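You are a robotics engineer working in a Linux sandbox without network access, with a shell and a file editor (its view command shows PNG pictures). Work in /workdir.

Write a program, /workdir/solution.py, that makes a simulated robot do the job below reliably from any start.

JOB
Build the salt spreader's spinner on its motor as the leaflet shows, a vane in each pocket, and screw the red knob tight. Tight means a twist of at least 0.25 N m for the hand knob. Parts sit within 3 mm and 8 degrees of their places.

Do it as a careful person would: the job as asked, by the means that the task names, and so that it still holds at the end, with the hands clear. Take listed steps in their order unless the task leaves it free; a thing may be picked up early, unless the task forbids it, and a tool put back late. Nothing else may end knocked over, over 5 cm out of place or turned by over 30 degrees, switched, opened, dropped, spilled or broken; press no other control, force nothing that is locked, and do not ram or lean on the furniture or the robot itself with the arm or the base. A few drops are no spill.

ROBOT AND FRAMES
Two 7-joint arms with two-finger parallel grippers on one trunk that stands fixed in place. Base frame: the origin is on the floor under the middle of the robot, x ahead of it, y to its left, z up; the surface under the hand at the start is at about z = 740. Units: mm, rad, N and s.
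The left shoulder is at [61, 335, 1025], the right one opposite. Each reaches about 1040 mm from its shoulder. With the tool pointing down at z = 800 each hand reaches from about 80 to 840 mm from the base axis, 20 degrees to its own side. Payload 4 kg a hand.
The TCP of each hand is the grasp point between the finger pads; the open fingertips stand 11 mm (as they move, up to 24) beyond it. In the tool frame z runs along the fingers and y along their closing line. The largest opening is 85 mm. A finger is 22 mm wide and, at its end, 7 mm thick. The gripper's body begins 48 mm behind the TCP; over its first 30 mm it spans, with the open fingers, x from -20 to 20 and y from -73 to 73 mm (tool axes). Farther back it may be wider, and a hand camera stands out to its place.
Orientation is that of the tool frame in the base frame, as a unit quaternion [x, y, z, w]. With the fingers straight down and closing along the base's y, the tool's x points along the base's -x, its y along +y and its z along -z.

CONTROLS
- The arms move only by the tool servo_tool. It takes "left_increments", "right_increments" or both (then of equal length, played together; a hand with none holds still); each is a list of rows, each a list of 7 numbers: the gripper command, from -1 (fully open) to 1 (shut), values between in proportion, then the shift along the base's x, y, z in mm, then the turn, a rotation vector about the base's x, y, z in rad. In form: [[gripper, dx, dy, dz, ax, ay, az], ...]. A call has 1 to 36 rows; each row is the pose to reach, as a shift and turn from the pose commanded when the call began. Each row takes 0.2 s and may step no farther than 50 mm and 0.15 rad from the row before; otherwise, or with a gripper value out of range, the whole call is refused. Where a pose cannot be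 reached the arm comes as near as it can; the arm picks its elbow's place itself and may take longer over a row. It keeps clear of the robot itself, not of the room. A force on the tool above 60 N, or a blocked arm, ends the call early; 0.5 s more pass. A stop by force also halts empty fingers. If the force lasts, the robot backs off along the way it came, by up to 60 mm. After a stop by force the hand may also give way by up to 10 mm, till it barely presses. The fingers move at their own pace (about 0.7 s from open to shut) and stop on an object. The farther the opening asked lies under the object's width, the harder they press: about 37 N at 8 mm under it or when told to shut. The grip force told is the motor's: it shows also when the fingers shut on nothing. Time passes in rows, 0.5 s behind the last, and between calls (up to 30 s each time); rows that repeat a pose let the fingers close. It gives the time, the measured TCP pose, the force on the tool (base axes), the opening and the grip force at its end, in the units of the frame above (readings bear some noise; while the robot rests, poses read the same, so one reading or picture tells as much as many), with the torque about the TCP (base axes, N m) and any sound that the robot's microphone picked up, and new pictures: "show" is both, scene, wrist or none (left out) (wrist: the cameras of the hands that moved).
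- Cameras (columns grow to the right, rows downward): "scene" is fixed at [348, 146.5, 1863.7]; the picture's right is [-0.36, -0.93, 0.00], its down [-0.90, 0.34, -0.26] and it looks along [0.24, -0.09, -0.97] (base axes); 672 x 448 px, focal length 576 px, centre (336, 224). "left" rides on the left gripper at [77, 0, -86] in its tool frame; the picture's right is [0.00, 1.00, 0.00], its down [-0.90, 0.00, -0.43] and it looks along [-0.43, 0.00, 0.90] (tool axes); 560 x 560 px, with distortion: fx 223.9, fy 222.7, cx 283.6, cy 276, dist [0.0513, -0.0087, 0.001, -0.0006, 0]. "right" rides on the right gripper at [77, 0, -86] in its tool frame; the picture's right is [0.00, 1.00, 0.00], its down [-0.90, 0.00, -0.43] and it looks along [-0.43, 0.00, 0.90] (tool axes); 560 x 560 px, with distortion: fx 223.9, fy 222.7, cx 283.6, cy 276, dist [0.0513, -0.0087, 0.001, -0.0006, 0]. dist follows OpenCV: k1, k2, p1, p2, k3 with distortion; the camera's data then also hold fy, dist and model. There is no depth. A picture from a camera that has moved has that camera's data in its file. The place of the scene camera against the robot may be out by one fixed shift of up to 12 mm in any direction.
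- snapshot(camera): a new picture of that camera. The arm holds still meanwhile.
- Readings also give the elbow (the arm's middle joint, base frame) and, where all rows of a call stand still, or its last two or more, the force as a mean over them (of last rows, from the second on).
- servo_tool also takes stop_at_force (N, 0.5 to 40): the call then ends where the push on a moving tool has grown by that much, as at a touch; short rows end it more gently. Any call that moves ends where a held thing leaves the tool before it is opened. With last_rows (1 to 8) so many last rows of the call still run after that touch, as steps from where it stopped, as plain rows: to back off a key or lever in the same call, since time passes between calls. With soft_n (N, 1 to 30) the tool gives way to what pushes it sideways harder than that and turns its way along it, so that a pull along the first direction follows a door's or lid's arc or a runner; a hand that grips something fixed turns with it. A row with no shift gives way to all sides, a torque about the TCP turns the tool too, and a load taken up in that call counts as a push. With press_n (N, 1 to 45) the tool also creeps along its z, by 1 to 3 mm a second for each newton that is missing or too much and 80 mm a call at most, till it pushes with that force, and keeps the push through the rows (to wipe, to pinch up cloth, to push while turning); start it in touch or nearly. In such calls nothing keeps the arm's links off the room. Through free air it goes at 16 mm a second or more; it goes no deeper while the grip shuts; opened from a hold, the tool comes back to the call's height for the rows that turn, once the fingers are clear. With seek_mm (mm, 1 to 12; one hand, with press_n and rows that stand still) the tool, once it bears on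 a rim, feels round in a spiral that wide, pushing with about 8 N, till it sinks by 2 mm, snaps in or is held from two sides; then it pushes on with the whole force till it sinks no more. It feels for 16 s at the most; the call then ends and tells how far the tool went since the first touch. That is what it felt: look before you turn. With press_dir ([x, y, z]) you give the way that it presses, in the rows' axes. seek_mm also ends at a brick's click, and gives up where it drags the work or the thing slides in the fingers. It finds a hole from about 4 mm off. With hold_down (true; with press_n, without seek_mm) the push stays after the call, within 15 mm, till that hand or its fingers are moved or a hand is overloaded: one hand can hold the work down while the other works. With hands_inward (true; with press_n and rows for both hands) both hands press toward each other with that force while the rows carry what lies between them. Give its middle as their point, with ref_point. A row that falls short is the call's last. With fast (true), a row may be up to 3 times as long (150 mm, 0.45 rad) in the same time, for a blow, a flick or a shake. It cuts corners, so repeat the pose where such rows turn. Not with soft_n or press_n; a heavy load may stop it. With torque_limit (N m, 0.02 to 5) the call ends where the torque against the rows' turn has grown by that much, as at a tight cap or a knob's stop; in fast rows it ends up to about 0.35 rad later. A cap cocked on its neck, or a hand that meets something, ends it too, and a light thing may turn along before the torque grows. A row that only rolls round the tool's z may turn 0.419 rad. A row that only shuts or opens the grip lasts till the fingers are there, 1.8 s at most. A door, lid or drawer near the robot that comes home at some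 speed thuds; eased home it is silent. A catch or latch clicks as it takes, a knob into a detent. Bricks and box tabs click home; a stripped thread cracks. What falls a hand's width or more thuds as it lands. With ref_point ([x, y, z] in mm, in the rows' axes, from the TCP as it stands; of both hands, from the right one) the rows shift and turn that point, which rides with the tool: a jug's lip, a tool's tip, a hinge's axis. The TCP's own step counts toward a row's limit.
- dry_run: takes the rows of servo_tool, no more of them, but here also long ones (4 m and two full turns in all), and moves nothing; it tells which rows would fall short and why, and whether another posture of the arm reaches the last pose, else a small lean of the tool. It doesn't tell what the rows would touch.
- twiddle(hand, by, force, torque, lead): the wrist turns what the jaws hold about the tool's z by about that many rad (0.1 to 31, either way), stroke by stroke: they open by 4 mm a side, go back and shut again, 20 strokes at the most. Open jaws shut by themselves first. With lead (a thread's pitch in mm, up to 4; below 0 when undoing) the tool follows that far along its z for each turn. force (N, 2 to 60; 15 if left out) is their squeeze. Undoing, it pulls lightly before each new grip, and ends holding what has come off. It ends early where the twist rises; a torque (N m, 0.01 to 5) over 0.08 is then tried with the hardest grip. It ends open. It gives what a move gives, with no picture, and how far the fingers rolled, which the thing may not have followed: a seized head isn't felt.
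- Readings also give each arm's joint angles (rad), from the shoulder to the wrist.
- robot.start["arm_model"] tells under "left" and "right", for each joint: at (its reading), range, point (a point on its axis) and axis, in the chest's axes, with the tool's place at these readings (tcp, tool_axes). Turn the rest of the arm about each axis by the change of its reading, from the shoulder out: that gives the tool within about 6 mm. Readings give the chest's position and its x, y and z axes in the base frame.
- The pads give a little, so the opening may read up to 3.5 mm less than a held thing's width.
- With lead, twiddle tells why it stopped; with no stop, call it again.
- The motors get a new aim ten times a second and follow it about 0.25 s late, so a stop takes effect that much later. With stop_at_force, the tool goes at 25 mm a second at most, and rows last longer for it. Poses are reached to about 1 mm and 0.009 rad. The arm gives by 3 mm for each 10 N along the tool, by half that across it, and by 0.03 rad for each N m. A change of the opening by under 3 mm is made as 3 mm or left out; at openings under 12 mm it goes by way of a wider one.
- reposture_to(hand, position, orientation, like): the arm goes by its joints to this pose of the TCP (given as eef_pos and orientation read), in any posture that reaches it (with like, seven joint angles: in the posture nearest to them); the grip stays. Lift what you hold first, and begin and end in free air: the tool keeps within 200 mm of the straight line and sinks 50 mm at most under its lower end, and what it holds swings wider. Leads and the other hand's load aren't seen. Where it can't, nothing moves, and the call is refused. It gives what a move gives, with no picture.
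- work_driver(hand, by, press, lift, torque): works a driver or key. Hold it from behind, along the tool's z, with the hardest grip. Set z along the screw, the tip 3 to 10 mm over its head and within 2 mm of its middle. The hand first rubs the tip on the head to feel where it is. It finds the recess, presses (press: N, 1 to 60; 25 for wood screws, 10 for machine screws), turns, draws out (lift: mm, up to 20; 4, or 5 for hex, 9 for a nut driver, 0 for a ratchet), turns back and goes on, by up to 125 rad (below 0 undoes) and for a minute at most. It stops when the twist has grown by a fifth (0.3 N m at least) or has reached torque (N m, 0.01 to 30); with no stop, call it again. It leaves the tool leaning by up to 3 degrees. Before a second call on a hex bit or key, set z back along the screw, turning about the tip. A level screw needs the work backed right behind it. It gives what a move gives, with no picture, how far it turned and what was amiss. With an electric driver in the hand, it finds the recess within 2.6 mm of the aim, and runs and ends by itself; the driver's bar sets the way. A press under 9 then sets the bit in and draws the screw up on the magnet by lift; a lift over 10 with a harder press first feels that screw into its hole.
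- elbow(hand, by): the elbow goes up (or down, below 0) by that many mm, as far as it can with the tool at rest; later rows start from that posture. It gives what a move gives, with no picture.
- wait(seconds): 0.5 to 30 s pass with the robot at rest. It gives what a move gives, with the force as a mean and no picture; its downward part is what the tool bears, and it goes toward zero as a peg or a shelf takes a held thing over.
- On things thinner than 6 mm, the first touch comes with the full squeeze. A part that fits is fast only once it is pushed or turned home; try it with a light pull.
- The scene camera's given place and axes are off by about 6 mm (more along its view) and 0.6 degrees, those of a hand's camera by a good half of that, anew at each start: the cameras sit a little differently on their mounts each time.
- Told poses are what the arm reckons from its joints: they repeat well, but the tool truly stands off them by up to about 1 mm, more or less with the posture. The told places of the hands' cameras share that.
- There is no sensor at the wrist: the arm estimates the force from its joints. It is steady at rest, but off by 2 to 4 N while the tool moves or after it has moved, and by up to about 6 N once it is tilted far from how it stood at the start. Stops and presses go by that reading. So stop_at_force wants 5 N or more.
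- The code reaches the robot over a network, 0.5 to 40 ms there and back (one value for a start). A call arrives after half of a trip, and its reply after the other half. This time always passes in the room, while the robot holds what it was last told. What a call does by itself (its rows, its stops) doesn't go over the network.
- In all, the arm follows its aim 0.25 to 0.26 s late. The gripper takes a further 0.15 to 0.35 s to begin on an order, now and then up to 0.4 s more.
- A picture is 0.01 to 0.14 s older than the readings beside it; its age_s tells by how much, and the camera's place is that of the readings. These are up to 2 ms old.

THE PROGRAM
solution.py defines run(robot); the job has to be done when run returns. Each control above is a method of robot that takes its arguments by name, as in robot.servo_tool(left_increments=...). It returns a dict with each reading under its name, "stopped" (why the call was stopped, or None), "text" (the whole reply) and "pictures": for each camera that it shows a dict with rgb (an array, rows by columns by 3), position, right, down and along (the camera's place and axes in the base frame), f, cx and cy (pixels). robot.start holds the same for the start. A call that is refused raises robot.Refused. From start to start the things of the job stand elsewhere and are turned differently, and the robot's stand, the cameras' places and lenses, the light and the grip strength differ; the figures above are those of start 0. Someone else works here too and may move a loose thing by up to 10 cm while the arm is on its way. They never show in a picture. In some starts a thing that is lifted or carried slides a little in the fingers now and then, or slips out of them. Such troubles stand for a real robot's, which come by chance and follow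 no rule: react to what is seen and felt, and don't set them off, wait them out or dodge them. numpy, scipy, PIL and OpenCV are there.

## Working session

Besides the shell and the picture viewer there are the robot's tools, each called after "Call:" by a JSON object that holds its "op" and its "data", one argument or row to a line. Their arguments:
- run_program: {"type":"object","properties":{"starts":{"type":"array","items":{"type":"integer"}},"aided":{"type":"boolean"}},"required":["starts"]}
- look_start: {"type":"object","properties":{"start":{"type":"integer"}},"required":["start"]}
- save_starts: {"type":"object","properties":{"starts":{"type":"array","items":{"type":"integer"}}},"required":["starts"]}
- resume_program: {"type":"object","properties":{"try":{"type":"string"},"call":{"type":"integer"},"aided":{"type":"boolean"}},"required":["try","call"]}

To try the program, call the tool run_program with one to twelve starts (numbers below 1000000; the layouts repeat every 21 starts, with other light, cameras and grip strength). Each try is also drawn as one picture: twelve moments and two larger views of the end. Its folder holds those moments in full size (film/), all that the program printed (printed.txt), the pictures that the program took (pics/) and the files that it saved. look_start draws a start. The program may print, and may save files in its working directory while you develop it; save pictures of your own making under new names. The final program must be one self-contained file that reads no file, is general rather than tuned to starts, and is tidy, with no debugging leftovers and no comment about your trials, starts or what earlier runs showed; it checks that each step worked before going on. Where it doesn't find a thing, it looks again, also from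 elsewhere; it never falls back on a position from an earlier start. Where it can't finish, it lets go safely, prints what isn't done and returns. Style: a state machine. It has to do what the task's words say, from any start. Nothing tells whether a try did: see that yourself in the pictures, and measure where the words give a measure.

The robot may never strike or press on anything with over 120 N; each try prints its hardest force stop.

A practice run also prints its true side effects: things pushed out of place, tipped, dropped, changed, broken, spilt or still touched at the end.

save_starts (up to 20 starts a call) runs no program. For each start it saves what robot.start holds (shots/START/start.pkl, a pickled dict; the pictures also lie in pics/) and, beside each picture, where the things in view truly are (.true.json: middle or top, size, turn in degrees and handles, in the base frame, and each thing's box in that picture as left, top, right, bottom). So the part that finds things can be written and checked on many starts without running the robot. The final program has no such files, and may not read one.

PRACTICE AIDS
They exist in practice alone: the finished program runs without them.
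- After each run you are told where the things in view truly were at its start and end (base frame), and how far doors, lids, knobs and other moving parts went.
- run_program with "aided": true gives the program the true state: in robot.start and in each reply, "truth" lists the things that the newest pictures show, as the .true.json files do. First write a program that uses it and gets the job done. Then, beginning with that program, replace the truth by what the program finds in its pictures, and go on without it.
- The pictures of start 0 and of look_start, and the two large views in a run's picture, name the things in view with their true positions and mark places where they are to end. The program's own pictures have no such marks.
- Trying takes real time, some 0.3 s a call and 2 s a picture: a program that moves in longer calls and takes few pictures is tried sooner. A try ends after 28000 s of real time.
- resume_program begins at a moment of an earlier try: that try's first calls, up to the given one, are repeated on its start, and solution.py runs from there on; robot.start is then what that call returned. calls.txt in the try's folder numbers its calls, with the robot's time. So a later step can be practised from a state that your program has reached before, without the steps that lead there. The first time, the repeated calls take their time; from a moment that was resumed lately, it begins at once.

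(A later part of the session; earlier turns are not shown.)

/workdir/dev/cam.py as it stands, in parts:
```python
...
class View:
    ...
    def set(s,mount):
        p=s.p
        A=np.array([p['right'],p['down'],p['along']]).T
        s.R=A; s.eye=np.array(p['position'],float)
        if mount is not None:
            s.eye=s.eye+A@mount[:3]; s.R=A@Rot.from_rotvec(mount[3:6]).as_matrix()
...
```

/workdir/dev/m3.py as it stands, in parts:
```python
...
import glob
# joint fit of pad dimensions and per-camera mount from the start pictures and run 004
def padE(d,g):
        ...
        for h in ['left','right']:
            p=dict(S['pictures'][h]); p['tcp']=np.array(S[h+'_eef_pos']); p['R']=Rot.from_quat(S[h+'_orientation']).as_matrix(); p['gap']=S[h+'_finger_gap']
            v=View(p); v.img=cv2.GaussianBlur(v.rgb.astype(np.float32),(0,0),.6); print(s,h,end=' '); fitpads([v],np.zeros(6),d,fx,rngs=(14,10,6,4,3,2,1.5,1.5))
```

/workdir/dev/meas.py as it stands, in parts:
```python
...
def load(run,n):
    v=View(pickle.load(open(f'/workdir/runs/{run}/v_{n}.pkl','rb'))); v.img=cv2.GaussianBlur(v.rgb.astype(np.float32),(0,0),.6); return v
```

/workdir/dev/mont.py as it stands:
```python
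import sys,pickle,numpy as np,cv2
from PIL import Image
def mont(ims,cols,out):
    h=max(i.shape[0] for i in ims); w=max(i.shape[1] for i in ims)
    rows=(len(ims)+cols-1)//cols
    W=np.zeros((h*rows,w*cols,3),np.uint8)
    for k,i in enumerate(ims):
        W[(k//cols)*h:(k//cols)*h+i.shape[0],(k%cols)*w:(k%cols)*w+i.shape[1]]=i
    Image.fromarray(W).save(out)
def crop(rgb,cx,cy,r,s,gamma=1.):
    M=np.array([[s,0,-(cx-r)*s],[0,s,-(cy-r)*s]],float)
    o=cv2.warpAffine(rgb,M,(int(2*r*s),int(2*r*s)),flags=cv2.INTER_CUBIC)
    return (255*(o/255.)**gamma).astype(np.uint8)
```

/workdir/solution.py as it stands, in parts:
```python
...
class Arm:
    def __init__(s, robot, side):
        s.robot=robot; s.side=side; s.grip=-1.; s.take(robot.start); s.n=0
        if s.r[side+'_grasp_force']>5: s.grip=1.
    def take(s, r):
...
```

```bash
mkdir -p /workdir/src; cd /workdir/src; cat > a_geometry.py <<'EOF'
"""Builds the salt spreader's spinner on its motor and screws the hand knob tight.

Order of the leaflet: shaft seal, drive hub, disc, four vanes, clamp cone, agitator,
thrust washer, hand knob. Things are found by fitting their outlines to the hand cameras'
pictures. Units are mm, rad and N.
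"""
import itertools

import cv2
import numpy as np
from scipy.spatial.transform import Rotation

PI = np.pi
UP = np.array([0.0, 0.0, 1.0])
TABLE_Z = 740.0


# ---------------------------------------------------------------- geometry

def rot(vector):
    return Rotation.from_rotvec(vector).as_matrix()


def rot_z(angle):
    return rot(UP * angle)


def rot_vector(matrix):
    return Rotation.from_matrix(matrix).as_rotvec()


def wrap(angle, period=2 * PI):
    return (angle + period / 2) % period - period / 2


def unit(v):
    return v / np.maximum(np.linalg.norm(v, axis=-1, keepdims=True), 1e-9)


def flat_distance(a, b):
    return float(np.hypot(a[0] - b[0], a[1] - b[1]))


class Pose:
    """A rigid placement: axes R (as columns) and origin t."""

    def __init__(self, t=(0, 0, 0), R=None):
        self.t = np.array(t, float)
        self.R = np.eye(3) if R is None else np.array(R, float)

    def __matmul__(self, other):
        return Pose(self.t + self.R @ other.t, self.R @ other.R)

    def inverse(self):
        return Pose(-self.R.T @ self.t, self.R.T)

    def out(self, points):
        return np.asarray(points) @ self.R.T + self.t

    def into(self, points):
        return (np.asarray(points) - self.t) @ self.R

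    def shifted(self, by):
        return Pose(self.t + by, self.R)

    @property
    def yaw(self):
        return float(np.arctan2(self.R[1, 0], self.R[0, 0]))

    @property
    def tilt(self):
        return float(np.arccos(np.clip(self.R[2, 2], -1, 1)))


def upright(x, y, z, yaw=0.0):
    return Pose((x, y, z), rot_z(yaw))


def tool_axes(heading, lean):
    """Fingers down, the camera's side toward heading, the fingers leaning that way by lean."""
    return rot_z(heading) @ rot([0, -lean, 0]) @ np.diag([1.0, -1.0, -1.0])


# ---------------------------------------------------------------- shapes

def drum(radius, z0, z1, top_radius=None):
    """Signed distance of an upright cylinder or truncated cone."""
    slope = 0.0 if top_radius is None else (top_radius - radius) / (z1 - z0)

    def distance(p):
        side = (np.hypot(p[..., 0], p[..., 1]) - radius - slope * (p[..., 2] - z0)) / np.hypot(1, slope)
        return combine(side, np.abs(p[..., 2] - (z0 + z1) / 2) - (z1 - z0) / 2)
    return distance


def block(half_x, half_y, z0, z1, x=0.0):
    """Signed distance of a box."""
    def distance(p):
        side = combine(np.abs(p[..., 0] - x) - half_x, np.abs(p[..., 1]) - half_y)
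        return combine(side, np.abs(p[..., 2] - (z0 + z1) / 2) - (z1 - z0) / 2)
    return distance


def combine(a, b):
    return np.minimum(np.maximum(a, b), 0) + np.hypot(np.maximum(a, 0), np.maximum(b, 0))


def ring(radius, z, lobes=0.0):
    """Edge samples (point and tangent) of a level circle, with six lobes if asked."""
    count = int(np.clip(2 * PI * radius / 2.2, 10, 120))
    angle = (np.arange(count) + 0.5) * 2 * PI / count

    def at(a):
        r = radius + lobes * np.cos(6 * a)
        return np.c_[r * np.cos(a), r * np.sin(a), np.full(count, z)]
    return np.c_[at(angle), unit(at(angle + 1e-3) - at(angle))]


def line(a, b, spacing=2.2):
    a, b = np.array(a, float), np.array(b, float)
    count = max(int(np.linalg.norm(b - a) / spacing) - 1, 1)
    share = (np.arange(count) + 1) / (count + 1)
    return np.c_[a + share[:, None] * (b - a), np.tile(unit(b - a), (count, 1))]


def frame(half_x, half_y, z, x=0.0, spacing=2.2):
    corners = [(x + sx * half_x, sy * half_y, z) for sx, sy in ((1, 1), (-1, 1), (-1, -1), (1, -1))]
    return np.vstack([line(corners[i - 1], corners[i], spacing) for i in range(4)])


def posts(half_x, half_y, z0, z1, spacing=2.2):
    return np.vstack([line((sx * half_x, sy * half_y, z0), (sx * half_x, sy * half_y, z1), spacing)
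                      for sx in (-1, 1) for sy in (-1, 1)])


def four_times(edges):
    return np.vstack([np.c_[edges[:, :3] @ R.T, edges[:, 3:] @ R.T]
                      for R in (rot_z(i * PI / 2) for i in range(4))])


class Shape:
    """A thing's solid form and the edges by which it is seen. Its origin is the middle of its foot."""

    def __init__(self, solids, edges, radius, height, holes=(), flanks=(), period=None):
        self.solids, self.holes, self.flanks = solids, holes, flanks
        self.edges = np.vstack(edges)
        self.radius, self.height = radius, height
        self.period = period        # the turn after which it looks the same; None if round

    def distance(self, points):
        return np.min([solid(points) for solid in self.solids], axis=0)

    def inside(self, points, depth=0.15):
        within = self.distance(points) < -depth
        for hole in self.holes:
            within &= hole(points) > depth
        return within

    def hit(self, points, directions):
        """Whether rays that leave these points pass through the thing."""
        far = np.hypot(2 * self.radius, self.height)
        steps = 0.6 + far * np.linspace(0, 1, 36) ** 2
        return self.inside(points[:, None] + directions[:, None] * steps[None, :, None]).any(axis=1)

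    def seen_from(self, eye):
        """The edge samples that show from there, and which of them lie on the outline."""
        edges = [self.edges]
        bearing = np.arctan2(eye[1], eye[0])
        for r0, z0, r1, z1 in self.flanks:
            share = (r0 + (r1 - r0) * (eye[2] - z0) / (z1 - z0)) / max(np.hypot(eye[0], eye[1]), 1e-6)
            if abs(share) < 1:
                for a in (bearing + np.arccos(share), bearing - np.arccos(share)):
                    c, s = np.cos(a), np.sin(a)
                    edges.append(line((r0 * c, r0 * s, z0), (r1 * c, r1 * s, z1), 3.0))
        edges = np.vstack(edges)
        toward = unit(eye - edges[:, :3])
        shown = ~self.hit(edges[:, :3], toward)
        return edges[shown], ~self.hit(edges[shown, :3], -toward[shown])


SHAFT_TOP, STUD_TOP = 140.0, 157.0
DISC_FACE, POCKET_DEPTH, POCKET_MIDDLE = 9.0, 4.0, 55.8

SHAPES = {
    "seal": Shape([drum(21, 0, 10)], [ring(21, 10), ring(21, 0), ring(10.7, 10), ring(10.7, 0)],
                  21, 10, holes=[drum(10.7, -1, 11)]),
    "washer": Shape([drum(17, 0, 8)], [ring(17, 8), ring(10.5, 8)], 17, 8, holes=[drum(10.5, -1, 9)]),
    "hub": Shape([drum(26, 0, 20)], [ring(26, 20), frame(7.25, 7.25, 20, spacing=1.6)],
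                 26, 20, holes=[block(7.25, 7.25, -1, 21)], period=PI / 2),
    "agitator": Shape([drum(16, 0, 18), block(29.5, 2.5, 6.5, 11.5), block(2.5, 29.5, 6.5, 11.5)],
                      [ring(16, 18), frame(7.25, 7.25, 18, spacing=1.6)],
                      29.5, 18, holes=[block(7.25, 7.25, -1, 19)], period=PI / 2),
    "cone": Shape([drum(29, 0, 15.5), drum(29, 15.5, 34, 16)],
                  [ring(29, 0), ring(29, 15.5), ring(16, 34), ring(10.3, 34)],
                  29, 34, holes=[drum(10.3, -1, 35)], flanks=[(29, 0, 29, 15.5), (29, 15.5, 16, 34)]),
    "vane": Shape([block(34.5, 6.8, 0, 4), block(23.7, 5.7, 0, 28)],
                  [frame(34.5, 6.8, 0), frame(34.5, 6.8, 4), frame(23.7, 5.7, 28), posts(23.7, 5.7, 4, 28)],
                  35, 28, period=PI),
    "knob": Shape([drum(14.4, 0, 19), drum(18.8, 18, 28), drum(18.8, 28, 31, 16.1)],
                  [ring(14.4, 0), ring(19.8, 18, 0.95), ring(19.8, 28, 0.95), ring(17.1, 31, 0.95)],
                  21, 31, flanks=[(14.4, 0, 14.4, 18)], period=PI / 3),
    "disc": Shape([drum(99.4, 0, DISC_FACE), drum(17.8, 0, 24)],
                  [ring(99.4, DISC_FACE), ring(99.4, 0), ring(17.8, 24), frame(7.35, 7.35, 24),
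                   four_times(frame(35, 7.5, DISC_FACE, POCKET_MIDDLE, 3.5))],
                  99.4, 24, holes=[block(7.35, 7.35, -1, 25)], period=PI / 2),
    "motor": Shape([block(49.5, 59.4, 0, 4.5), drum(40.7, 0, 36), drum(20, 0, 41), block(7, 7, 0, 138),
                    drum(4, 0, STUD_TOP), block(42, 20, 6, 50, x=72)],
                   [frame(49.5, 59.4, 4.5, spacing=4), ring(40.7, 4.5), ring(40.7, 36),
                    posts(7, 7, 41, 137, 4), frame(7, 7, 137.5, spacing=1.6)],
                   115, STUD_TOP, flanks=[(40.7, 4.5, 40.7, 36)], period=2 * PI),
}


# ---------------------------------------------------------------- the hand's form

PAD_HALF, PAD_LENGTH, PAD_THICK = 11.0, 37.5, 7.0


def fingertip(gap):
    """How far the fingertips stand beyond the TCP; they swing on links as they close."""
    return 11.0 + 55.5 * (np.sqrt(1 - ((gap / 2 - 5.5) / 57) ** 2) - 0.76)


def pad_edges(gap, dims=(0, 11, 9.6, 7.1, 37.3, 0.1)):
    """The edges of both finger pads that the hand's own camera sees, in the tool frame."""
    tip, near, far = fingertip(gap) + dims[0], dims[1], -dims[2]
    edges = []
    for side in (-1, 1):
        inner, outer = side * (gap / 2 + dims[5]), side * (gap / 2 + dims[5] + dims[3])
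        edges += [line((near, inner, tip), (near, outer, tip), 1.0),
                  line((near, inner, tip), (far, inner, tip)),
                  line((far, inner, tip), (far, inner, tip - 32)),
                  line((near, outer, tip), (near, outer, tip - 36)),
                  line((near, inner + side, tip - dims[4]), (near, outer, tip - dims[4]), 1.4)]
    return np.vstack(edges)


def in_hand_body(points, gap, margin=0.0):
    """Whether points in the tool frame lie in the fingers, their links or the gripper's body."""
    x, y = np.abs(points[..., 0]) - margin, np.abs(points[..., 1]) - gap / 2
    back = fingertip(gap) - points[..., 2] + margin
    pads = (x < PAD_HALF) & (y > -margin) & (y < PAD_THICK + margin) & (back > 0)
    stems = (x < 8) & (y > 0) & (y < 14 + margin) & (back > 5)
    links = (x < 20) & (back > 37) & (y > -margin - 0.8 * (back - 37) * gap / 85) & (y < 60)
    body = (x < 38) & (points[..., 2] < -78 + margin) | (x < 20) & (points[..., 2] < -48 + margin)
    return pads | stems | links | body & (y < 75)
EOF
cat > b_vision.py <<'EOF'


# ---------------------------------------------------------------- pictures

class View:
    """One picture of a hand's camera, with the tool's pose and the fingers' gap beside it."""

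    def __init__(self, picture, tool, gap, mount):
        self.rgb = picture["rgb"]
        self.image = cv2.GaussianBlur(self.rgb.astype(np.float32), (0, 0), 0.7)
        self.told = Pose(picture["position"], np.array([picture["right"], picture["down"], picture["along"]]).T)
        self.focal = np.array([picture["f"], picture.get("fy", picture["f"])])
        self.centre = np.array([picture["cx"], picture["cy"]])
        self.lens = np.array(picture.get("dist", np.zeros(5)), float)
        self.tool, self.gap = tool, gap
        self.camera = self.told
        self.set_mount(mount)
        self._tensor = None

    def set_mount(self, mount):
        """Corrects the told camera by a shift and a turn in its own axes."""
        self.camera = self.told @ Pose(mount[:3], rot(mount[3:]))

    def project(self, points):
        q = self.camera.into(points)
        depth = np.maximum(q[..., 2], 1.0)
        x, y = np.clip(q[..., 0] / depth, -1.6, 1.6), np.clip(q[..., 1] / depth, -1.6, 1.6)
        k1, k2, p1, p2, k3 = self.lens
        r = x * x + y * y
        gain = 1 + r * (k1 + r * (k2 + r * k3))
        return self.centre + self.focal * np.stack([x * gain + 2 * p1 * x * y + p2 * (r + 2 * x * x),
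                                                    y * gain + 2 * p2 * x * y + p1 * (r + 2 * y * y)], -1)

    def jacobian(self, points):
        """Pixels per mm of each point's shift, as (point, base axis, picture axis)."""
        here = self.project(points)
        return np.stack([self.project(points + 0.01 * axis) - here for axis in np.eye(3)], 1) / 0.01

    def colours(self, pixels):
        grid = np.asarray(pixels, np.float32).reshape(-1, pixels.shape[-2], 2)
        values = cv2.remap(self.image, grid[..., 0], grid[..., 1], cv2.INTER_CUBIC, borderMode=cv2.BORDER_REPLICATE)
        return values.reshape(*pixels.shape[:-1], 3)

    def framed(self, points, border=6):
        pixels = self.project(points)
        return ((pixels > border) & (pixels < np.array(self.rgb.shape[1::-1]) - border)).all(axis=-1)

    def behind_hand(self, points):
        share = np.linspace(0, 0.85, 70)[None, :, None]
        eye, ends = self.tool.into(self.camera.t), self.tool.into(points)
        ends = eye + unit(ends - eye) * np.minimum(np.linalg.norm(ends - eye, axis=1), 150)[:, None]
        return in_hand_body(ends[:, None] * (1 - share) + eye * share, self.gap, 1.5).any(axis=1)

    def edge_strength(self, pixels, normals):
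        """How much more the colour changes across than along the given edge directions."""
        if self._tensor is None:
            gx = cv2.Sobel(self.image, cv2.CV_32F, 1, 0) / 8
            gy = cv2.Sobel(self.image, cv2.CV_32F, 0, 1) / 8
            self._tensor = cv2.GaussianBlur(np.dstack([(gx * gx).sum(2), (gx * gy).sum(2), (gy * gy).sum(2)]),
                                            (0, 0), 0.6)
        grid = pixels.astype(np.float32).reshape(-1, pixels.shape[-2], 2)
        s = cv2.remap(self._tensor, grid[..., 0], grid[..., 1], cv2.INTER_LINEAR).reshape(*pixels.shape[:-1], 3)
        a, b = normals[..., 0], normals[..., 1]
        across = np.maximum(s[..., 0] * a * a + 2 * s[..., 1] * a * b + s[..., 2] * b * b, 0)
        along = np.maximum(s[..., 0] + s[..., 2] - across, 0)
        return np.maximum(np.sqrt(across) - 1.5 * np.sqrt(along), 0)

    def nearest_edges(self, pixels, normals, reach):
        """For each pixel, the offset along its normal to the likeliest edge, and that edge's contrast."""
        offsets = np.arange(-reach - 1, reach + 1.01, 0.25)
        tangents = normals[:, ::-1] * [1, -1]
        across = pixels[:, None] + normals[:, None] * offsets[None, :, None]
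        profile = np.mean([self.colours(across + k * tangents[:, None]) for k in (-1, 0, 1)], axis=0)
        slope = np.linalg.norm(profile[:, 4:] - profile[:, :-4], axis=2)
        offsets = offsets[3:-3]
        before, peak, after = slope[:, :-2], slope[:, 1:-1], slope[:, 2:]
        merit = np.where((peak >= after) & (peak > before), peak * np.exp(-0.85 * (offsets / reach) ** 2), 0)
        row, best = np.arange(len(pixels)), merit.argmax(axis=1)
        a, b, c = before[row, best], peak[row, best], after[row, best]
        found = merit[row, best] > 0
        fine = 0.125 * (a - c) / np.minimum(a - 2 * b + c, -1e-6)
        return np.where(found, offsets[best] + fine, reach), np.where(found, b, 0)


class Thing:
    """A shape at a pose."""

    def __init__(self, kind, pose):
        self.kind, self.pose, self.shape = kind, pose, SHAPES[kind]
        self.score = 0.0


class Outline:
    """Edge samples of a thing (in its own frame) that a view can show."""

    def __init__(self, view, edges):
        self.view, self.edges = view, edges

    @classmethod
    def of(cls, view, thing, others=()):
        edges, outer = thing.shape.seen_from(thing.pose.into(view.camera.t))
        points = thing.pose.out(edges[:, :3])
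        keep = view.framed(points) & ~view.behind_hand(points)
        toward = unit(view.camera.t - points)
        for other in others:
            if other is not thing:
                keep &= ~hides(other, points, toward)
        # An inner edge that runs close beside another one can't be told from it.
        pixels, normals = cls(view, edges).drawn(thing.pose)
        apart = pixels[None] - pixels[:, None]
        across = np.abs(np.einsum("ijk,ik->ij", apart, normals))
        close = (np.linalg.norm(apart, axis=2) < 2.0 + 1.1 * view.focal[0] / np.linalg.norm(view.camera.t - thing.pose.t))
        beside = close & (across > 0.35) & (np.abs(normals @ normals.T) > 0.9)
        beside &= np.linalg.norm(edges[None, :, :3] - edges[:, None, :3], axis=2) > 2.6
        keep &= outer | ~beside.any(axis=1)
        keep &= np.abs((toward * (edges[:, 3:] @ thing.pose.R.T)).sum(axis=1)) < 0.97
        return cls(view, edges[keep])

    def drawn(self, pose):
        points = pose.out(self.edges[:, :3])
        pixels = self.view.project(points)
        tangents = unit(self.view.project(points + 0.05 * self.edges[:, 3:] @ pose.R.T) - pixels)
        return pixels, tangents[:, ::-1] * [1, -1]

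    def measure(self, pose, reach):
        """Offsets to the picture's edges, their weights, and how a shift and turn of the thing changes them."""
        pixels, normals = self.drawn(pose)
        points = pose.out(self.edges[:, :3])
        offsets, contrast = self.view.nearest_edges(pixels, normals, reach)
        weights = np.clip((contrast - 2.5) / 12, 0, 1)
        slope = np.einsum("ijk,ik->ij", self.view.jacobian(points), normals)
        return offsets, weights, slope, points

    def support(self, pose):
        """The share of the samples at which the picture has an edge."""
        if len(self.edges) < 8:
            return 0.0
        pixels, normals = self.drawn(pose)
        offsets, contrast = self.view.nearest_edges(pixels, normals, 2.0)
        aligned = self.view.edge_strength(pixels + normals * offsets[:, None], normals) > 0.8
        return float(np.mean((np.abs(offsets) < 1.0) & (contrast > 3.0) & aligned))


def hides(thing, points, toward):
    """Whether the thing stands on the rays that leave the points."""
    middle = thing.pose.out([0, 0, thing.shape.height / 2])
    bound = np.hypot(thing.shape.radius, thing.shape.height / 2)
    along = ((middle - points) * toward).sum(axis=1)
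    near = (np.linalg.norm(points + along[:, None] * toward - middle, axis=1) < bound) & (along > -bound)
    hidden = np.zeros(len(points), bool)
    if near.any():
        steps = np.maximum(along[near, None] + np.arange(-bound, bound, 2.0)[None], 2.0)
        samples = points[near, None] + toward[near, None] * steps[..., None]
        hidden[near] = thing.shape.inside(thing.pose.into(samples), 0.1).any(axis=1)
    return hidden


EDGE_NOISE = 0.5        # pixels
ON_TABLE = np.array([30, 30, 1.0, 1e-4, 1e-4, 1.0])


def robust(offsets, weights, reach):
    return weights / (1 + (offsets / max(reach / 3, 0.45)) ** 2) / EDGE_NOISE ** 2


def refine(view, thing, spread, others=(), reaches=(3, 2, 2, 1.5, 1.5), axes=np.eye(3)):
    """Moves the thing onto the picture's edges. spread is how far it may shift and turn in the given axes."""
    total = np.zeros(6)
    outline = None
    for index, reach in enumerate(reaches):
        if index % 3 == 0:
            outline = Outline.of(view, thing, others)
        if len(outline.edges) < 12:
            thing.score = 0.0
            return thing
        offsets, weights, slope, points = outline.measure(thing.pose, reach)
        middle = thing.pose.out([0, 0, thing.shape.height / 2])
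        J = np.c_[slope @ axes, np.cross(points - middle, slope) @ axes]
        if thing.shape.period is None:
            J[:, 3:] -= np.outer(J[:, 3:] @ axes.T @ thing.pose.R[:, 2], axes.T @ thing.pose.R[:, 2])
        step = np.zeros(6)
        for _ in range(3):
            w = robust(offsets - J @ step, weights, reach)
            step = np.linalg.solve(J.T @ (J * w[:, None]) + np.diag(spread ** -2.0),
                                   J.T @ (w * offsets) - total / spread ** 2)
        total += step
        turn = rot(axes @ step[3:])
        thing.pose = Pose(middle + axes @ step[:3] + turn @ (thing.pose.t - middle), turn @ thing.pose.R)
    thing.score = outline.support(thing.pose)
    return thing


def place_roughly(view, thing, span, yaws=(0.0,), others=(), stride=1.0):
    """Slides and turns the thing on its level, by up to span mm, to where its edges fit best."""
    best = (-1.0, thing.pose)
    middle = thing.pose.out([0, 0, thing.shape.height / 2])
    per_mm = view.jacobian(middle[None])[0, :2]
    step = stride / np.linalg.norm(per_mm, axis=1).max()
    grid = np.arange(-span, span + step / 2, step)
    shifts = np.array(list(itertools.product(grid, grid)))
    for yaw in yaws:
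        trial = Thing(thing.kind, Pose(thing.pose.t, rot_z(yaw) @ thing.pose.R))
        outline = Outline.of(view, trial, others)
        if len(outline.edges) < 12:
            continue
        pixels, normals = outline.drawn(trial.pose)
        rates = view.jacobian(trial.pose.out(outline.edges[:, :3]))[:, :2]
        moved = pixels[None] + np.einsum("sa,nap->snp", shifts, rates)
        strength = view.edge_strength(moved, normals[None])
        merit = (strength / (strength + 4.0)).mean(axis=1)
        if merit.max() > best[0]:
            best = (merit.max(), trial.pose.shifted([*shifts[merit.argmax()], 0]))
    thing.score, thing.pose = best
    return thing


MOUNT_SPREAD = np.array([4, 4, 7, 0.007, 0.007, 0.007])
ARM_SPREAD = np.array([0.35, 0.35, 0.35, 0.0008, 0.0008, 0.0008])


def calibrate(mount, views, sightings=(), reaches=(3, 2, 2, 1.5, 1.5)):
    """Fits the camera's mount to its own finger pads and to things seen from several sides.

    sightings are (view, thing) pairs; the things' poses are refined as well.
    """
    things = list({id(thing): thing for _, thing in sightings}.values())
    first_thing = 6 + 6 * len(views)
    spread = np.concatenate([MOUNT_SPREAD] + [ARM_SPREAD] * len(views) + [ON_TABLE] * len(things))
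    x = np.concatenate([mount, np.zeros(len(spread) - 6)])
    starts = [thing.pose for thing in things]

    def posed(thing, view):
        i, j = things.index(thing), 6 + 6 * views.index(view)
        d = x[first_thing + 6 * i:][:6]
        pose = Pose(starts[i].t + d[:3], rot(d[3:]) @ starts[i].R)
        arm_error = rot(x[j + 3:j + 6])
        return pose, Pose(view.tool.t + x[j:j + 3] + arm_error @ (pose.t - view.tool.t), arm_error @ pose.R)

    for reach in reaches:
        rows, offsets, weights = [], [], []
        for view, thing in [(view, None) for view in views] + list(sightings):
            view.set_mount(x[:6])
            if thing is None:
                pose, outline = view.tool, Outline(view, pad_edges(view.gap))
            else:
                thing.pose, pose = posed(thing, view)
                outline = Outline.of(view, thing, things)
            if len(outline.edges) < 12:
                continue
            offset, weight, slope, points = outline.measure(pose, reach)
            J = np.zeros((len(offset), len(x)))
            J[:, :3] = -slope @ view.told.R
            J[:, 3:6] = -np.cross(points - view.camera.t, slope) @ view.told.R
            if thing is None:
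                weight = weight / len(views)
            else:
                i, j = first_thing + 6 * things.index(thing), 6 + 6 * views.index(view)
                J[:, j:j + 6] = np.c_[slope, np.cross(points - view.tool.t, slope)]
                J[:, i:i + 6] = np.c_[slope, np.cross(points - pose.t, slope)]
                weight = weight * min(1.0, 60 / len(offset))
            rows.append(J), offsets.append(offset), weights.append(weight)
        J, offsets, weights = np.vstack(rows), np.concatenate(offsets), np.concatenate(weights)
        step = np.zeros(len(x))
        for _ in range(3):
            w = robust(offsets - J @ step, weights, reach)
            step = np.linalg.solve(J.T @ (J * w[:, None]) + np.diag(spread ** -2.0),
                                   J.T @ (w * offsets) - x / spread ** 2)
        x += step
    for view in views:
        view.set_mount(x[:6])
    for view, thing in sightings:
        thing.pose = posed(thing, view)[0]
    calibrate.last = x, np.median(np.abs(offsets - J @ step)) * 1.48
    return x[:6]


def mount_from_pads(view):
    """A first estimate of the camera's mount, from where the finger pads show."""
    outline = Outline(view, pad_edges(view.gap))
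    view.set_mount(np.zeros(6))
    pixels, normals = outline.drawn(view.tool)
    rates = np.einsum("nap,ab->nbp", view.jacobian(view.tool.out(outline.edges[:, :3])), -view.told.R)
    shifts = np.array(list(itertools.product(np.arange(-9, 9.1, 0.75), np.arange(-9, 9.1, 0.75),
                                             np.arange(-15, 15.1, 1.5))))
    strength = view.edge_strength(pixels[None] + np.einsum("sa,nap->snp", shifts, rates), normals[None])
    best = shifts[(strength / (strength + 10.0)).mean(axis=1).argmax()]
    return calibrate(np.r_[best, 0, 0, 0], [view])
EOF
cd ../dev; cat > lib.py <<'EOF'
import glob,pickle,json,sys,time
for f in sorted(glob.glob('/workdir/src/[a-y]_*.py')): exec(compile(open(f).read(),f,'exec'))
from mont import *
np.set_printoptions(precision=2,suppress=True,linewidth=170)
def oldview(run,n,mount=np.zeros(6)):
    p=pickle.load(open(f'/workdir/runs/{run}/v_{n}.pkl','rb')); return View(p,Pose(p['tcp'],p['R']),p['gap'],mount)
def startview(s,h):
    S=pickle.load(open(f'/workdir/shots/{s}/start.pkl','rb'))
    return View(S['pictures'][h],Pose(S[h+'_eef_pos'],Rotation.from_quat(S[h+'_orientation']).as_matrix()),S[h+'_finger_gap'],np.zeros(6))
def overlay(v,thing,others=(),size=320,pad=8,gamma=.8,text=None):
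    o=Outline.of(v,thing,others); uv=o.drawn(thing.pose)[0] if len(o.edges) else v.project(thing.pose.t[None])
    c=(uv.max(0)+uv.min(0))/2; r=np.ptp(uv,axis=0).max()/2+pad; s=size/2/r
    im=crop(v.rgb,c[0],c[1],r+.01,s,gamma)[:size,:size].copy()
    for u in uv: cv2.circle(im,tuple(int(round(a*4)) for a in (u-c+r)*s),4,(0,255,0),-1,cv2.LINE_AA,2)
    if text: cv2.putText(im,text,(3,14),0,.45,(255,255,0),1)
    return im
def fm(m): return f'{m[:3]} {np.degrees(m[3:6])}'
EOF
cat > t1.py <<'EOF'
from lib import *
M=[]
for s in range(20):
    for h in ['left','right']:
        v=startview(s,h); m=mount_from_pads(v); M.append(m)
M=np.array(M); print(fm(M.mean(0)),fm(M.std(0)))
r='004_start15'; rd=np.radians
for side,T,names in [('L',dict(motor=(660,0,0),disc=(581,289,-59),knob=(580,32,-88)),[f'motor{i}' for i in (0,1,2,3,7,8)]+[f'disc{i}' for i in range(6)]+[f'knob{i}' for i in range(4)]),
   ('R',dict(seal=(593,-165,0),hub=(465,-138,-66),cone=(448,-251,0),vane=(567,-225,28),washer=(672,-340,0),agitator=(773,-163,-94)),[f'{n}{i}' for n in ['seal','hub','cone','vane','washer'] for i in range(5)]+['agit1','agit4'])]:
    V=[oldview(r,n) for n in names]; m=mount_from_pads(V[-1]); print(side,'pads',fm(m))
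    T={k:Thing(k,upright(x,y,740,rd(a))) for k,(x,y,a) in T.items()}
    S=[(v,t) for v in V for t in T.values() if np.linalg.norm(v.camera.t-t.pose.t)<330 and v.framed(t.pose.t,40)]
    t0=time.time(); m=calibrate(m,V,S,(5,4,3,2,2,1.5,1.5)); print(side,fm(m),len(S),calibrate.last[1],time.time()-t0)
    for k,t in T.items(): print(k,t.pose.t,np.degrees(t.pose.yaw))
    x=calibrate.last[0]; A=x[6:6+6*len(V)].reshape(-1,6); print('arm std',fm(A.std(0)))
    for n,a in zip(names,A): print('  ',n,fm(a)) if side=='R' else 0
EOF
python3 t1.py
```

```text
[ 0.24 -0.05  1.18] [0.42 0.06 0.04] [2.17 2.29 3.75] [0.18 0.2  0.24]
L pads [2.97 0.62 0.04] [ 0.49  0.19 -0.03]
L [ 3.06  1.04 -0.86] [ 0.2  -0.17 -0.29] 26 0.29572188637867924 2.1860833168029785
motor [658.28   0.37 740.18] 0.04583484021657735
disc [579.72 289.62 739.56] -58.69520912336747
knob [578.2   32.73 740.23] -87.58922864181308
arm std [0.22 0.19 0.2 ] [0.01 0.01 0.01]
R pads [ 1.6   3.24 -7.58] [0.64 0.06 0.01]
R [ 0.97  2.68 -8.99] [ 0.19 -0.26  0.23] 103 0.5525835394963083 3.076777696609497
seal [ 593.77 -163.66  739.58] -41.56900147893617
hub [ 464.62 -136.75  740.05] -66.38365961935654
cone [ 447.47 -250.24  740.42] -115.21358444609352
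vane [ 568.17 -224.78  739.47] 27.691360084624872
washer [ 672.42 -339.66  740.53] -15.954694097280596
agitator [ 773.9  -162.17  740.67] -93.444812705565
arm std [0.58 0.46 0.36] [0.02 0.03 0.03]
   seal0 [-0.51 -0.44  0.16] [-0.02  0.01  0.01]
   seal1 [ 0.09 -0.05 -0.33] [ 0.02 -0.   -0.02]
   seal2 [-0.54 -0.84 -0.15] [ 0.02 -0.01  0.05]
   seal3 [-0.84 -0.33  0.07] [-0.02 -0.    0.  ]
   seal4 [-0.37 -0.15  0.49] [-0.01 -0.01  0.01]
   hub0 [ 0.57 -0.36  0.54] [-0.01 -0.09 -0.02]
   hub1 [ 0.66 -0.66  0.02] [-0.01  0.01  0.01]
   hub2 [ 0.52 -0.83 -0.31] [ 0.01  0.01 -0.01]
   hub3 [ 0.28 -0.81 -0.24] [-0.  0. -0.]
   hub4 [ 0.68 -0.26 -0.03] [-0.02 -0.01  0.  ]
   cone0 [0.78 0.24 0.33] [-0.03 -0.06 -0.04]
   cone1 [0.83 0.04 0.24] [ 0.01 -0.03 -0.01]
   cone2 [ 0.83  0.32 -0.47] [ 0.03 -0.01  0.02]
   cone3 [ 0.87  0.17 -0.39] [-0.02 -0.04  0.  ]
   cone4 [0.8  0.54 0.22] [-0.    0.    0.04]
   vane0 [-0.2   0.48  0.27] [-0.05  0.05  0.01]
   vane1 [0.21 0.37 0.  ] [-0.05  0.05 -0.08]
   vane2 [-0.26 -0.1  -0.27] [-0.04 -0.07  0.03]
   vane3 [-0.44  0.11  0.25] [-0.01 -0.03  0.04]
   vane4 [-0.31  0.33  0.8 ] [-0.04 -0.03 -0.02]
   washer0 [-0.52  0.35 -0.13] [ 0.01  0.01 -0.  ]
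   washer1 [-0.95  0.42 -0.26] [ 0.01  0.03 -0.01]
   washer2 [-0.52  0.29 -0.31] [ 0.01  0.01 -0.  ]
   washer3 [-0.11  1.06  0.58] [0.05 0.02 0.01]
   washer4 [-0.26  0.46  0.16] [ 0.03 -0.01 -0.01]
   agit1 [-0.58 -0.28 -0.72] [-0.    0.02 -0.  ]
   agit4 [-0.73 -0.08 -0.45] [-0.    0.01 -0.  ]
```

```bash
cd /workdir/src; cat > d_hand.py <<'EOF'


# ---------------------------------------------------------------- the hands

MAX_GAP = 85.0
WRIST_BACK = 309.5      # from the TCP back to the wrist's middle
SHOULDERS = {"left": np.array([60.0, 333.0, 1025.0]), "right": np.array([60.0, -333.0, 1025.0])}


class Stance:
    """Where a hand is to be: the TCP, the camera side's heading (not wrapped) and the fingers' lean."""

    def __init__(self, t, heading, lean):
        self.t, self.heading, self.lean = np.array(t, float), heading, lean

    @property
    def pose(self):
        return Pose(self.t, tool_axes(self.heading, self.lean))

    def shifted(self, by):
        return Stance(self.t + by, self.heading, self.lean)

    def raised(self, by):
        return self.shifted(UP * by)

    def toward(self, other, share):
        return Stance(self.t + share * (other.t - self.t), self.heading + share * (other.heading - self.heading),
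                      self.lean + share * (other.lean - self.lean))


class Hand:
    """One arm with its gripper and camera."""

    def __init__(self, robot, side):
        self.robot, self.side = robot, side
        self.sign = 1 if side == "right" else -1
        self.heading = self.sign * PI
        self.grip = -1.0
        self.mount = np.zeros(6)
        self.read(robot.start)

    def read(self, reply):
        side = self.side
        self.reply = reply
        self.pose = Pose(reply[side + "_eef_pos"], Rotation.from_quat(reply[side + "_orientation"]).as_matrix())
        self.force = np.array(reply[side + "_ft_force"], float)
        self.gap = float(reply[side + "_finger_gap"])
        self.joints = np.array(reply[side + "_joint angles"], float)
        closing = self.pose.R[:, 1]
        self.heading += wrap(np.arctan2(closing[0], -closing[1]) - self.heading)
        return reply

    @property
    def stance(self):
        return Stance(self.pose.t, self.heading, float(np.arctan2(self.pose.R[2, 0], -self.pose.R[2, 2])))

    def row(self, pose):
        return [self.grip, *map(float, pose.t - self.pose.t), *map(float, rot_vector(pose.R @ self.pose.R.T))]

    def send(self, rows, **options):
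        return self.read(self.robot.servo_tool(**{self.side + "_increments": rows}, **options))

    def steps(self, stances, pace):
        """The way through these stances, cut into rows of at most pace mm."""
        way, last = [], self.stance
        for stance in stances:
            turn = np.hypot(stance.heading - last.heading, stance.lean - last.lean)
            count = int(max(1, np.ceil(np.linalg.norm(stance.t - last.t) / pace), np.ceil(turn / 0.125)))
            way += [last.toward(stance, (i + 1) / count) for i in range(count)]
            last = stance
        return way

    def move(self, *stances, pace=40.0, **options):
        """Moves through the stances. Returns why it was stopped, or None."""
        way = self.steps(stances, pace)
        while way:
            turned = np.abs([stance.heading - self.heading for stance in way[:34]])
            count = int(np.argmax(np.append(turned, PI) > 2.6))
            part, way = way[:count], way[count:]
            rows = [self.row(stance.pose) for stance in part]
            stopped = self.send(rows + ([] if way else rows[-1:]), **options)["stopped"]
            if stopped:
                return stopped
        return None

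    def settle(self, stance, within=0.25, tries=4):
        """Takes out the small error that a move leaves."""
        for _ in range(tries):
            error = self.row(stance.pose)
            if np.linalg.norm(error[1:3]) < within and np.linalg.norm(error[4:]) < 0.005:
                break
            self.send([error, error])

    def set_gap(self, gap):
        self.grip = float(np.clip(1 - 2 * gap / MAX_GAP, -1, 1))
        self.send([[self.grip, 0, 0, 0, 0, 0, 0]] * 2)

    def look(self):
        reply = self.read(self.robot.snapshot(camera=self.side))
        return View(reply["pictures"][self.side], self.pose, self.gap, self.mount)


def looking_at(point, distance, heading, lean):
    """The stance from which the hand's camera looks straight at the point."""
    axes = tool_axes(heading, lean)
    return Stance(np.asarray(point) - axes @ (distance * CAMERA_ALONG + CAMERA_PLACE), heading, lean)


CAMERA_PLACE, CAMERA_ALONG = np.array([77.0, 0.0, -86.0]), np.array([-0.43, 0.0, 0.903])

# For each part: the width between the pads, and the band of its height that they may cover.
GRIPS = {"seal": (42, 1.5, 10), "hub": (52, 2, 20), "disc": (35.6, 11, 24), "vane": (11.4, 8, 28),
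         "cone": (58, 2, 15.5), "agitator": (32, 5, 18), "washer": (34, 1.3, 8), "knob": (38, 8, 28)}


def grasp_stance(thing, heading, lean):
    """The stance in which the pads cover the part's band, their lower corner at the band's foot."""
    width, low, high = GRIPS[thing.kind]
    axes = tool_axes(heading, lean)
    middle, slope = (high - low) / 2, np.tan(max(lean, 1e-3))
    ahead = (min(middle / slope, 2 * PAD_HALF / np.cos(lean) - middle * slope) - middle * slope) / 2
    corner = thing.pose.t + UP * low - ahead * np.array([np.cos(heading), np.sin(heading), 0])
    return Stance(corner - axes @ [-PAD_HALF, 0, fingertip(width)], heading, lean)
EOF
cd ..; cat > dev/rec.py <<'EOF'


import pickle as _pk
np.set_printoptions(precision=2,suppress=True,linewidth=200)
_look=Hand.look; _n=[0]
def _rec(self):
    v=_look(self); _n[0]+=1; v.n=_n[0]
    p=dict(self.reply['pictures'][self.side]); p.update(tcp=v.tool.t,R=v.tool.R,gap=v.gap,mount=self.mount,truth=self.reply.get('truth'),side=self.side)
    _pk.dump(p,open(f'v_{_n[0]:03d}.pkl','wb')); return v
Hand.look=_rec
EOF
cat > dev/x1.py <<'EOF'
NAMES=dict(seal='seal',hub='hub',disc='disc',vane='vane',cone='cone',agitator='agitator',washer='washer',knob='knob')
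def tr(robot,k):
    return [Thing(k,upright(t['centre'][0],t['centre'][1],740,np.radians(t['yaw']))) for t in robot.start['truth'] if k in t['name']]
def st(h,msg):
    t=[l for l in h.reply['text'].split('\n') if not any(w in l for w in ('_eef','_orien','_ft_','_wrist','_finger','_grasp','_joint','_elbow','chest','allow a turn'))]
    print(msg,h.pose.t,'F',h.force,'gap',h.gap,h.reply[h.side+'_grasp_force'],'q',h.joints,t)
def cal(h,motor,poses):
    V=[]
    for hd,ln,d in poses:
        h.move(looking_at(motor.pose.out([0,0,100]),d,hd,ln)); V.append(h.look())
    m=mount_from_pads(V[0]); h.mount=calibrate(m,V,[(v,motor) for v in V],(8,6,4,3,2,2,1.5,1.5))
    print('mount',h.mount[:3],np.degrees(h.mount[3:]),motor.pose.t,motor.pose.yaw,calibrate.last[1])
def pick(h,t,hd,ln,via=900):
    g=grasp_stance(t,hd,ln); w=GRIPS[t.kind][0]
    h.set_gap(min(85,w+30))
    a=h.stance; h.move(Stance([*a.t[:2],max(a.t[2],via)],a.heading,a.lean),Stance([*g.t[:2],via],hd,ln),g.raised(50)); v=h.look()
    p0=t.pose; refine(v,t,ON_TABLE,reaches=(5,3,2,2,1.5,1.5)); print(t.kind,'view',v.n,t.pose.t-p0.t,np.degrees(t.pose.yaw-p0.yaw),t.score)
    t.pose.t[2]=740
    if t.kind in('vane','agitator','knob'): hd+=t.pose.yaw-p0.yaw
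    g=grasp_stance(t,hd,ln); h.set_gap(w+14); h.move(g.raised(8)); h.move(g,stop_at_force=10); h.settle(g); st(h,'at'); print('  err',h.pose.t-g.t)
    h.set_gap(0); st(h,'shut'); held=h.pose.inverse()@t.pose; held.t[1]=0
    h.move(h.stance.raised(45)); st(h,'lifted')
    return held
IN_HAND=np.array([4,1,4,0.02,0.06,0.06])
def inhand(h,t,held):
    v=h.look(); t.pose=h.pose@held; p0=t.pose
    refine(v,t,IN_HAND,reaches=(5,3,2,2,1.5,1.5),axes=h.pose.R); n=h.pose.inverse()@t.pose
    print(' inhand',v.n,n.t-held.t,np.degrees(rot_vector(n.R@held.R.T)),t.score)
    return n
def stance_for(held,target,hd,ln):
    # tool stance with given lean that brings the held part to the target
    R=tool_axes(hd,ln); return Stance(target-R@held.t,hd,ln)
def put(h,t,held,motor,seat,hd):
    ln=h.stance.lean
    if t.shape.period:
        yaw=Pose((0,0,0),tool_axes(hd,ln)@held.R).yaw; hd+=wrap(motor.pose.yaw-yaw,t.shape.period)
    S=lambda z: stance_for(held,motor.pose.out([0,0,z]),hd,ln)
    a=h.stance; top=S(STUD_TOP+15)
    h.move(Stance([*a.t[:2],top.t[2]],a.heading,ln),top); st(h,'hover')
    held2=inhand(h,t,held)
    h.move(S(SHAFT_TOP+4),stop_at_force=8); h.settle(S(SHAFT_TOP+4)); st(h,'above'); h.look()
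    for z in [SHAFT_TOP-2,SHAFT_TOP-8,(SHAFT_TOP-8+seat)/2,seat-3]:
        if z<seat-3: continue
        s=h.move(S(z),stop_at_force=12,pace=5); st(h,f'z{z} foot {(h.pose@held).t-motor.pose.t}')
        if s: break
    h.look(); h.set_gap(GRIPS[t.kind][0]+12); st(h,'open'); h.move(h.stance.raised(max(40,STUD_TOP+20-seat))); h.look()
def run(robot):
    R=Hand(robot,'right'); L=Hand(robot,'left')
    L.move(Stance([380,380,1000],-PI,0))
    motor=Thing('motor',upright(660,0,740))
    R.move(Stance([500,-150,1000],2.5,0.2))
    cal(R,motor,[(3.0,-0.3,260),(1.6,0.1,260),(0,0.3,250),(0,0.58,210),(1.57,0.58,210)])
    s=R.stance
    for d in [0.3,0.3,0.5,-0.5,-0.3,1,-1]:
        for ax in (0,):
            p=R.pose.t.copy(); R.send([[R.grip,d,0,0,0,0,0]]*2); print('small',d,R.pose.t-p)
    for i in range(5):
        R.send([R.row(s.shifted([3,3,-3]).pose)]*2); print('iter',R.pose.t-s.t-[3,3,-3],np.array(R.row(s.pose)[4:])*1000)
    for k,seat in [('seal',41),('hub',51)]:
        t=tr(robot,k)[0]; held=pick(R,t,PI/2,0.58,920); put(R,t,held,motor,seat,PI/2)
    R.move(Stance([500,-250,950],PI/2,0.3))
    mL=Thing('motor',upright(660,0,740))
    L.move(Stance([500,150,1000],-2.5,0.2))
    cal(L,mL,[(-3.0,-0.3,260),(-1.6,0.1,260),(0,0.3,250),(0,0.5,210),(-1.57,0.5,210)])
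    t=tr(robot,'knob')[0]; held=pick(L,t,t.pose.yaw+PI/6+PI/3*0,0.2,930)
    g=stance_for(held,np.array([450,100,740.5]),L.heading,0.2); L.move(g.raised(45),g.raised(5)); L.move(g,stop_at_force=8); st(L,'down'); L.set_gap(55); L.move(g.raised(60)); L.look()
    t=tr(robot,'disc')[0]; held=pick(L,t,-1.0,0.47,900); put(L,t,held,mL,71,-1.0)
    L.move(Stance([450,300,1000],-1.5,0.2)); L.look()
EOF
cat src/[a-y]_*.py dev/rec.py dev/x1.py > solution.py
```

```text
(no output)
```

Call:
{"op": "run_program", "data": {
  "starts": [15],
  "aided": true
}}

```text
start 15: the program crashed; ended at 7 s after 4 calls; force stops 0; side effects: none; picture: runs/005_start15/film.png
truly, at the start (base frame, mm): shaft seal middle [593.0, -165.0, 745.0], turned -91.0 degrees; drive hub middle [465.0, -138.0, 750.0], turned -66.0 degrees; spinner disc middle [581.0, 289.0, 752.0], turned -59.0 degrees; spinner vane middle [709.0, -92.0, 754.0], turned 31.0 degrees; spinner vane middle [684.0, -184.0, 754.0], turned 4.0 degrees; spinner vane middle [567.0, -225.0, 754.0], turned 28.0 degrees; spinner vane middle [768.0, -359.0, 754.0], turned -19.0 degrees; clamp cone middle [448.0, -251.0, 757.0], turned -120.0 degrees; salt agitator middle [773.0, -163.0, 749.0], turned -94.0 degrees; thrust washer middle [672.0, -340.0, 744.0], turned -102.0 degrees; hand knob middle [580.0, 32.0, 755.0], turned -88.0 degrees
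truly, at the end (base frame, mm): shaft seal middle [593.0, -165.0, 745.0], turned -91.0 degrees; drive hub middle [465.0, -138.0, 750.0], turned -66.0 degrees; spinner disc middle [581.0, 289.0, 752.0], turned -59.0 degrees; spinner vane middle [709.0, -92.0, 754.0], turned 31.0 degrees; spinner vane middle [684.0, -184.0, 754.0], turned 4.0 degrees; spinner vane middle [567.0, -225.0, 754.0], turned 28.0 degrees; spinner vane middle [768.0, -359.0, 754.0], turned -19.0 degrees; clamp cone middle [448.0, -251.0, 757.0], turned -120.0 degrees; salt agitator middle [773.0, -163.0, 749.0], turned -94.0 degrees; thrust washer middle [672.0, -340.0, 744.0], turned -102.0 degrees; hand knob middle [580.0, 32.0, 755.0], turned -88.0 degrees; leaflet middle [896.0, 135.0, 873.0], turned -86.0 degrees
Traceback (most recent call last):
  File "solution.py", line 718, in run
    cal(R,motor,[(3.0,-0.3,260),(1.6,0.1,260),(0,0.3,250),(0,0.58,210),(1.57,0.58,210)])
    ~~~^^^^^^^^^^^^^^^^^^^^^^^^^^^^^^^^^^^^^^^^^^^^^^^^^^^^^^^^^^^^^^^^^^^^^^^^^^^^^^^^^
  File "solution.py", line 676, in cal
    h.move(looking_at(motor.pose.out([0,0,100]),d,hd,ln)); V.append(h.look())
                                                                    ~~~~~~^^
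  File "solution.py", line 663, in _rec
    v=_look(self); _n[0]+=1; v.n=_n[0]
  File "solution.py", line 632, in look
    reply = self.read(self.robot.snapshot(camera=self.side))
  File "solution.py", line 578, in read
    self.pose = Pose(reply[side + "_eef_pos"], Rotation.from_quat(reply[side + "_orientation"]).as_matrix())
                     ~~~~~^^^^^^^^^^^^^^^^^^^
KeyError: 'right_eef_pos'
```

```bash
cd /workdir; python3 - <<'EOF'
import pickle,glob,numpy as np
np.set_printoptions(precision=2,suppress=True)
A=[]
for n in ['seal','hub','cone','vane','washer']:
  for i in range(5):
    d=pickle.load(open(f'runs/004_start15/v_{n}{i}.pkl','rb')); A.append(np.r_[d['R'].T@(d['position']-d['tcp']),1000*d['R'].T@d['along']])
A=np.array(A); print(A.mean(0),A.std(0),abs(A-A.mean(0)).max(0))
EOF
python3 - <<'EOF'
p='/workdir/src/d_hand.py'; s=open(p).read()
s=s.replace('''        reply = self.read(self.robot.snapshot(camera=self.side))
        return View(reply["pictures"][self.side], self.pose, self.gap, self.mount)''','''        picture = self.robot.snapshot(camera=self.side)["pictures"][self.side]
        return View(picture, self.pose, self.gap, self.mount)''')
open(p,'w').write(s)
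EOF
cat > dev/rec.py <<'EOF'


import pickle as _pk
np.set_printoptions(precision=2,suppress=True,linewidth=200)
_n=[0]
def _rec(self):
    r=self.robot.snapshot(camera=self.side); p=dict(r['pictures'][self.side])
    v=View(p,self.pose,self.gap,self.mount); _n[0]+=1; v.n=_n[0]
    p.update(tcp=v.tool.t,R=v.tool.R,gap=v.gap,mount=self.mount,truth=r.get('truth'),side=self.side)
    _pk.dump(p,open(f'v_{_n[0]:03d}.pkl','wb')); return v
Hand.look=_rec
EOF
cat src/[a-y]_*.py dev/rec.py dev/x1.py > solution.py
```

```text
[  77.39    0.49  -86.9  -430.47    0.65  902.61] [0.79 1.31 0.33 0.69 0.9  0.34] [1.48 2.22 0.59 1.58 1.85 0.74]
```

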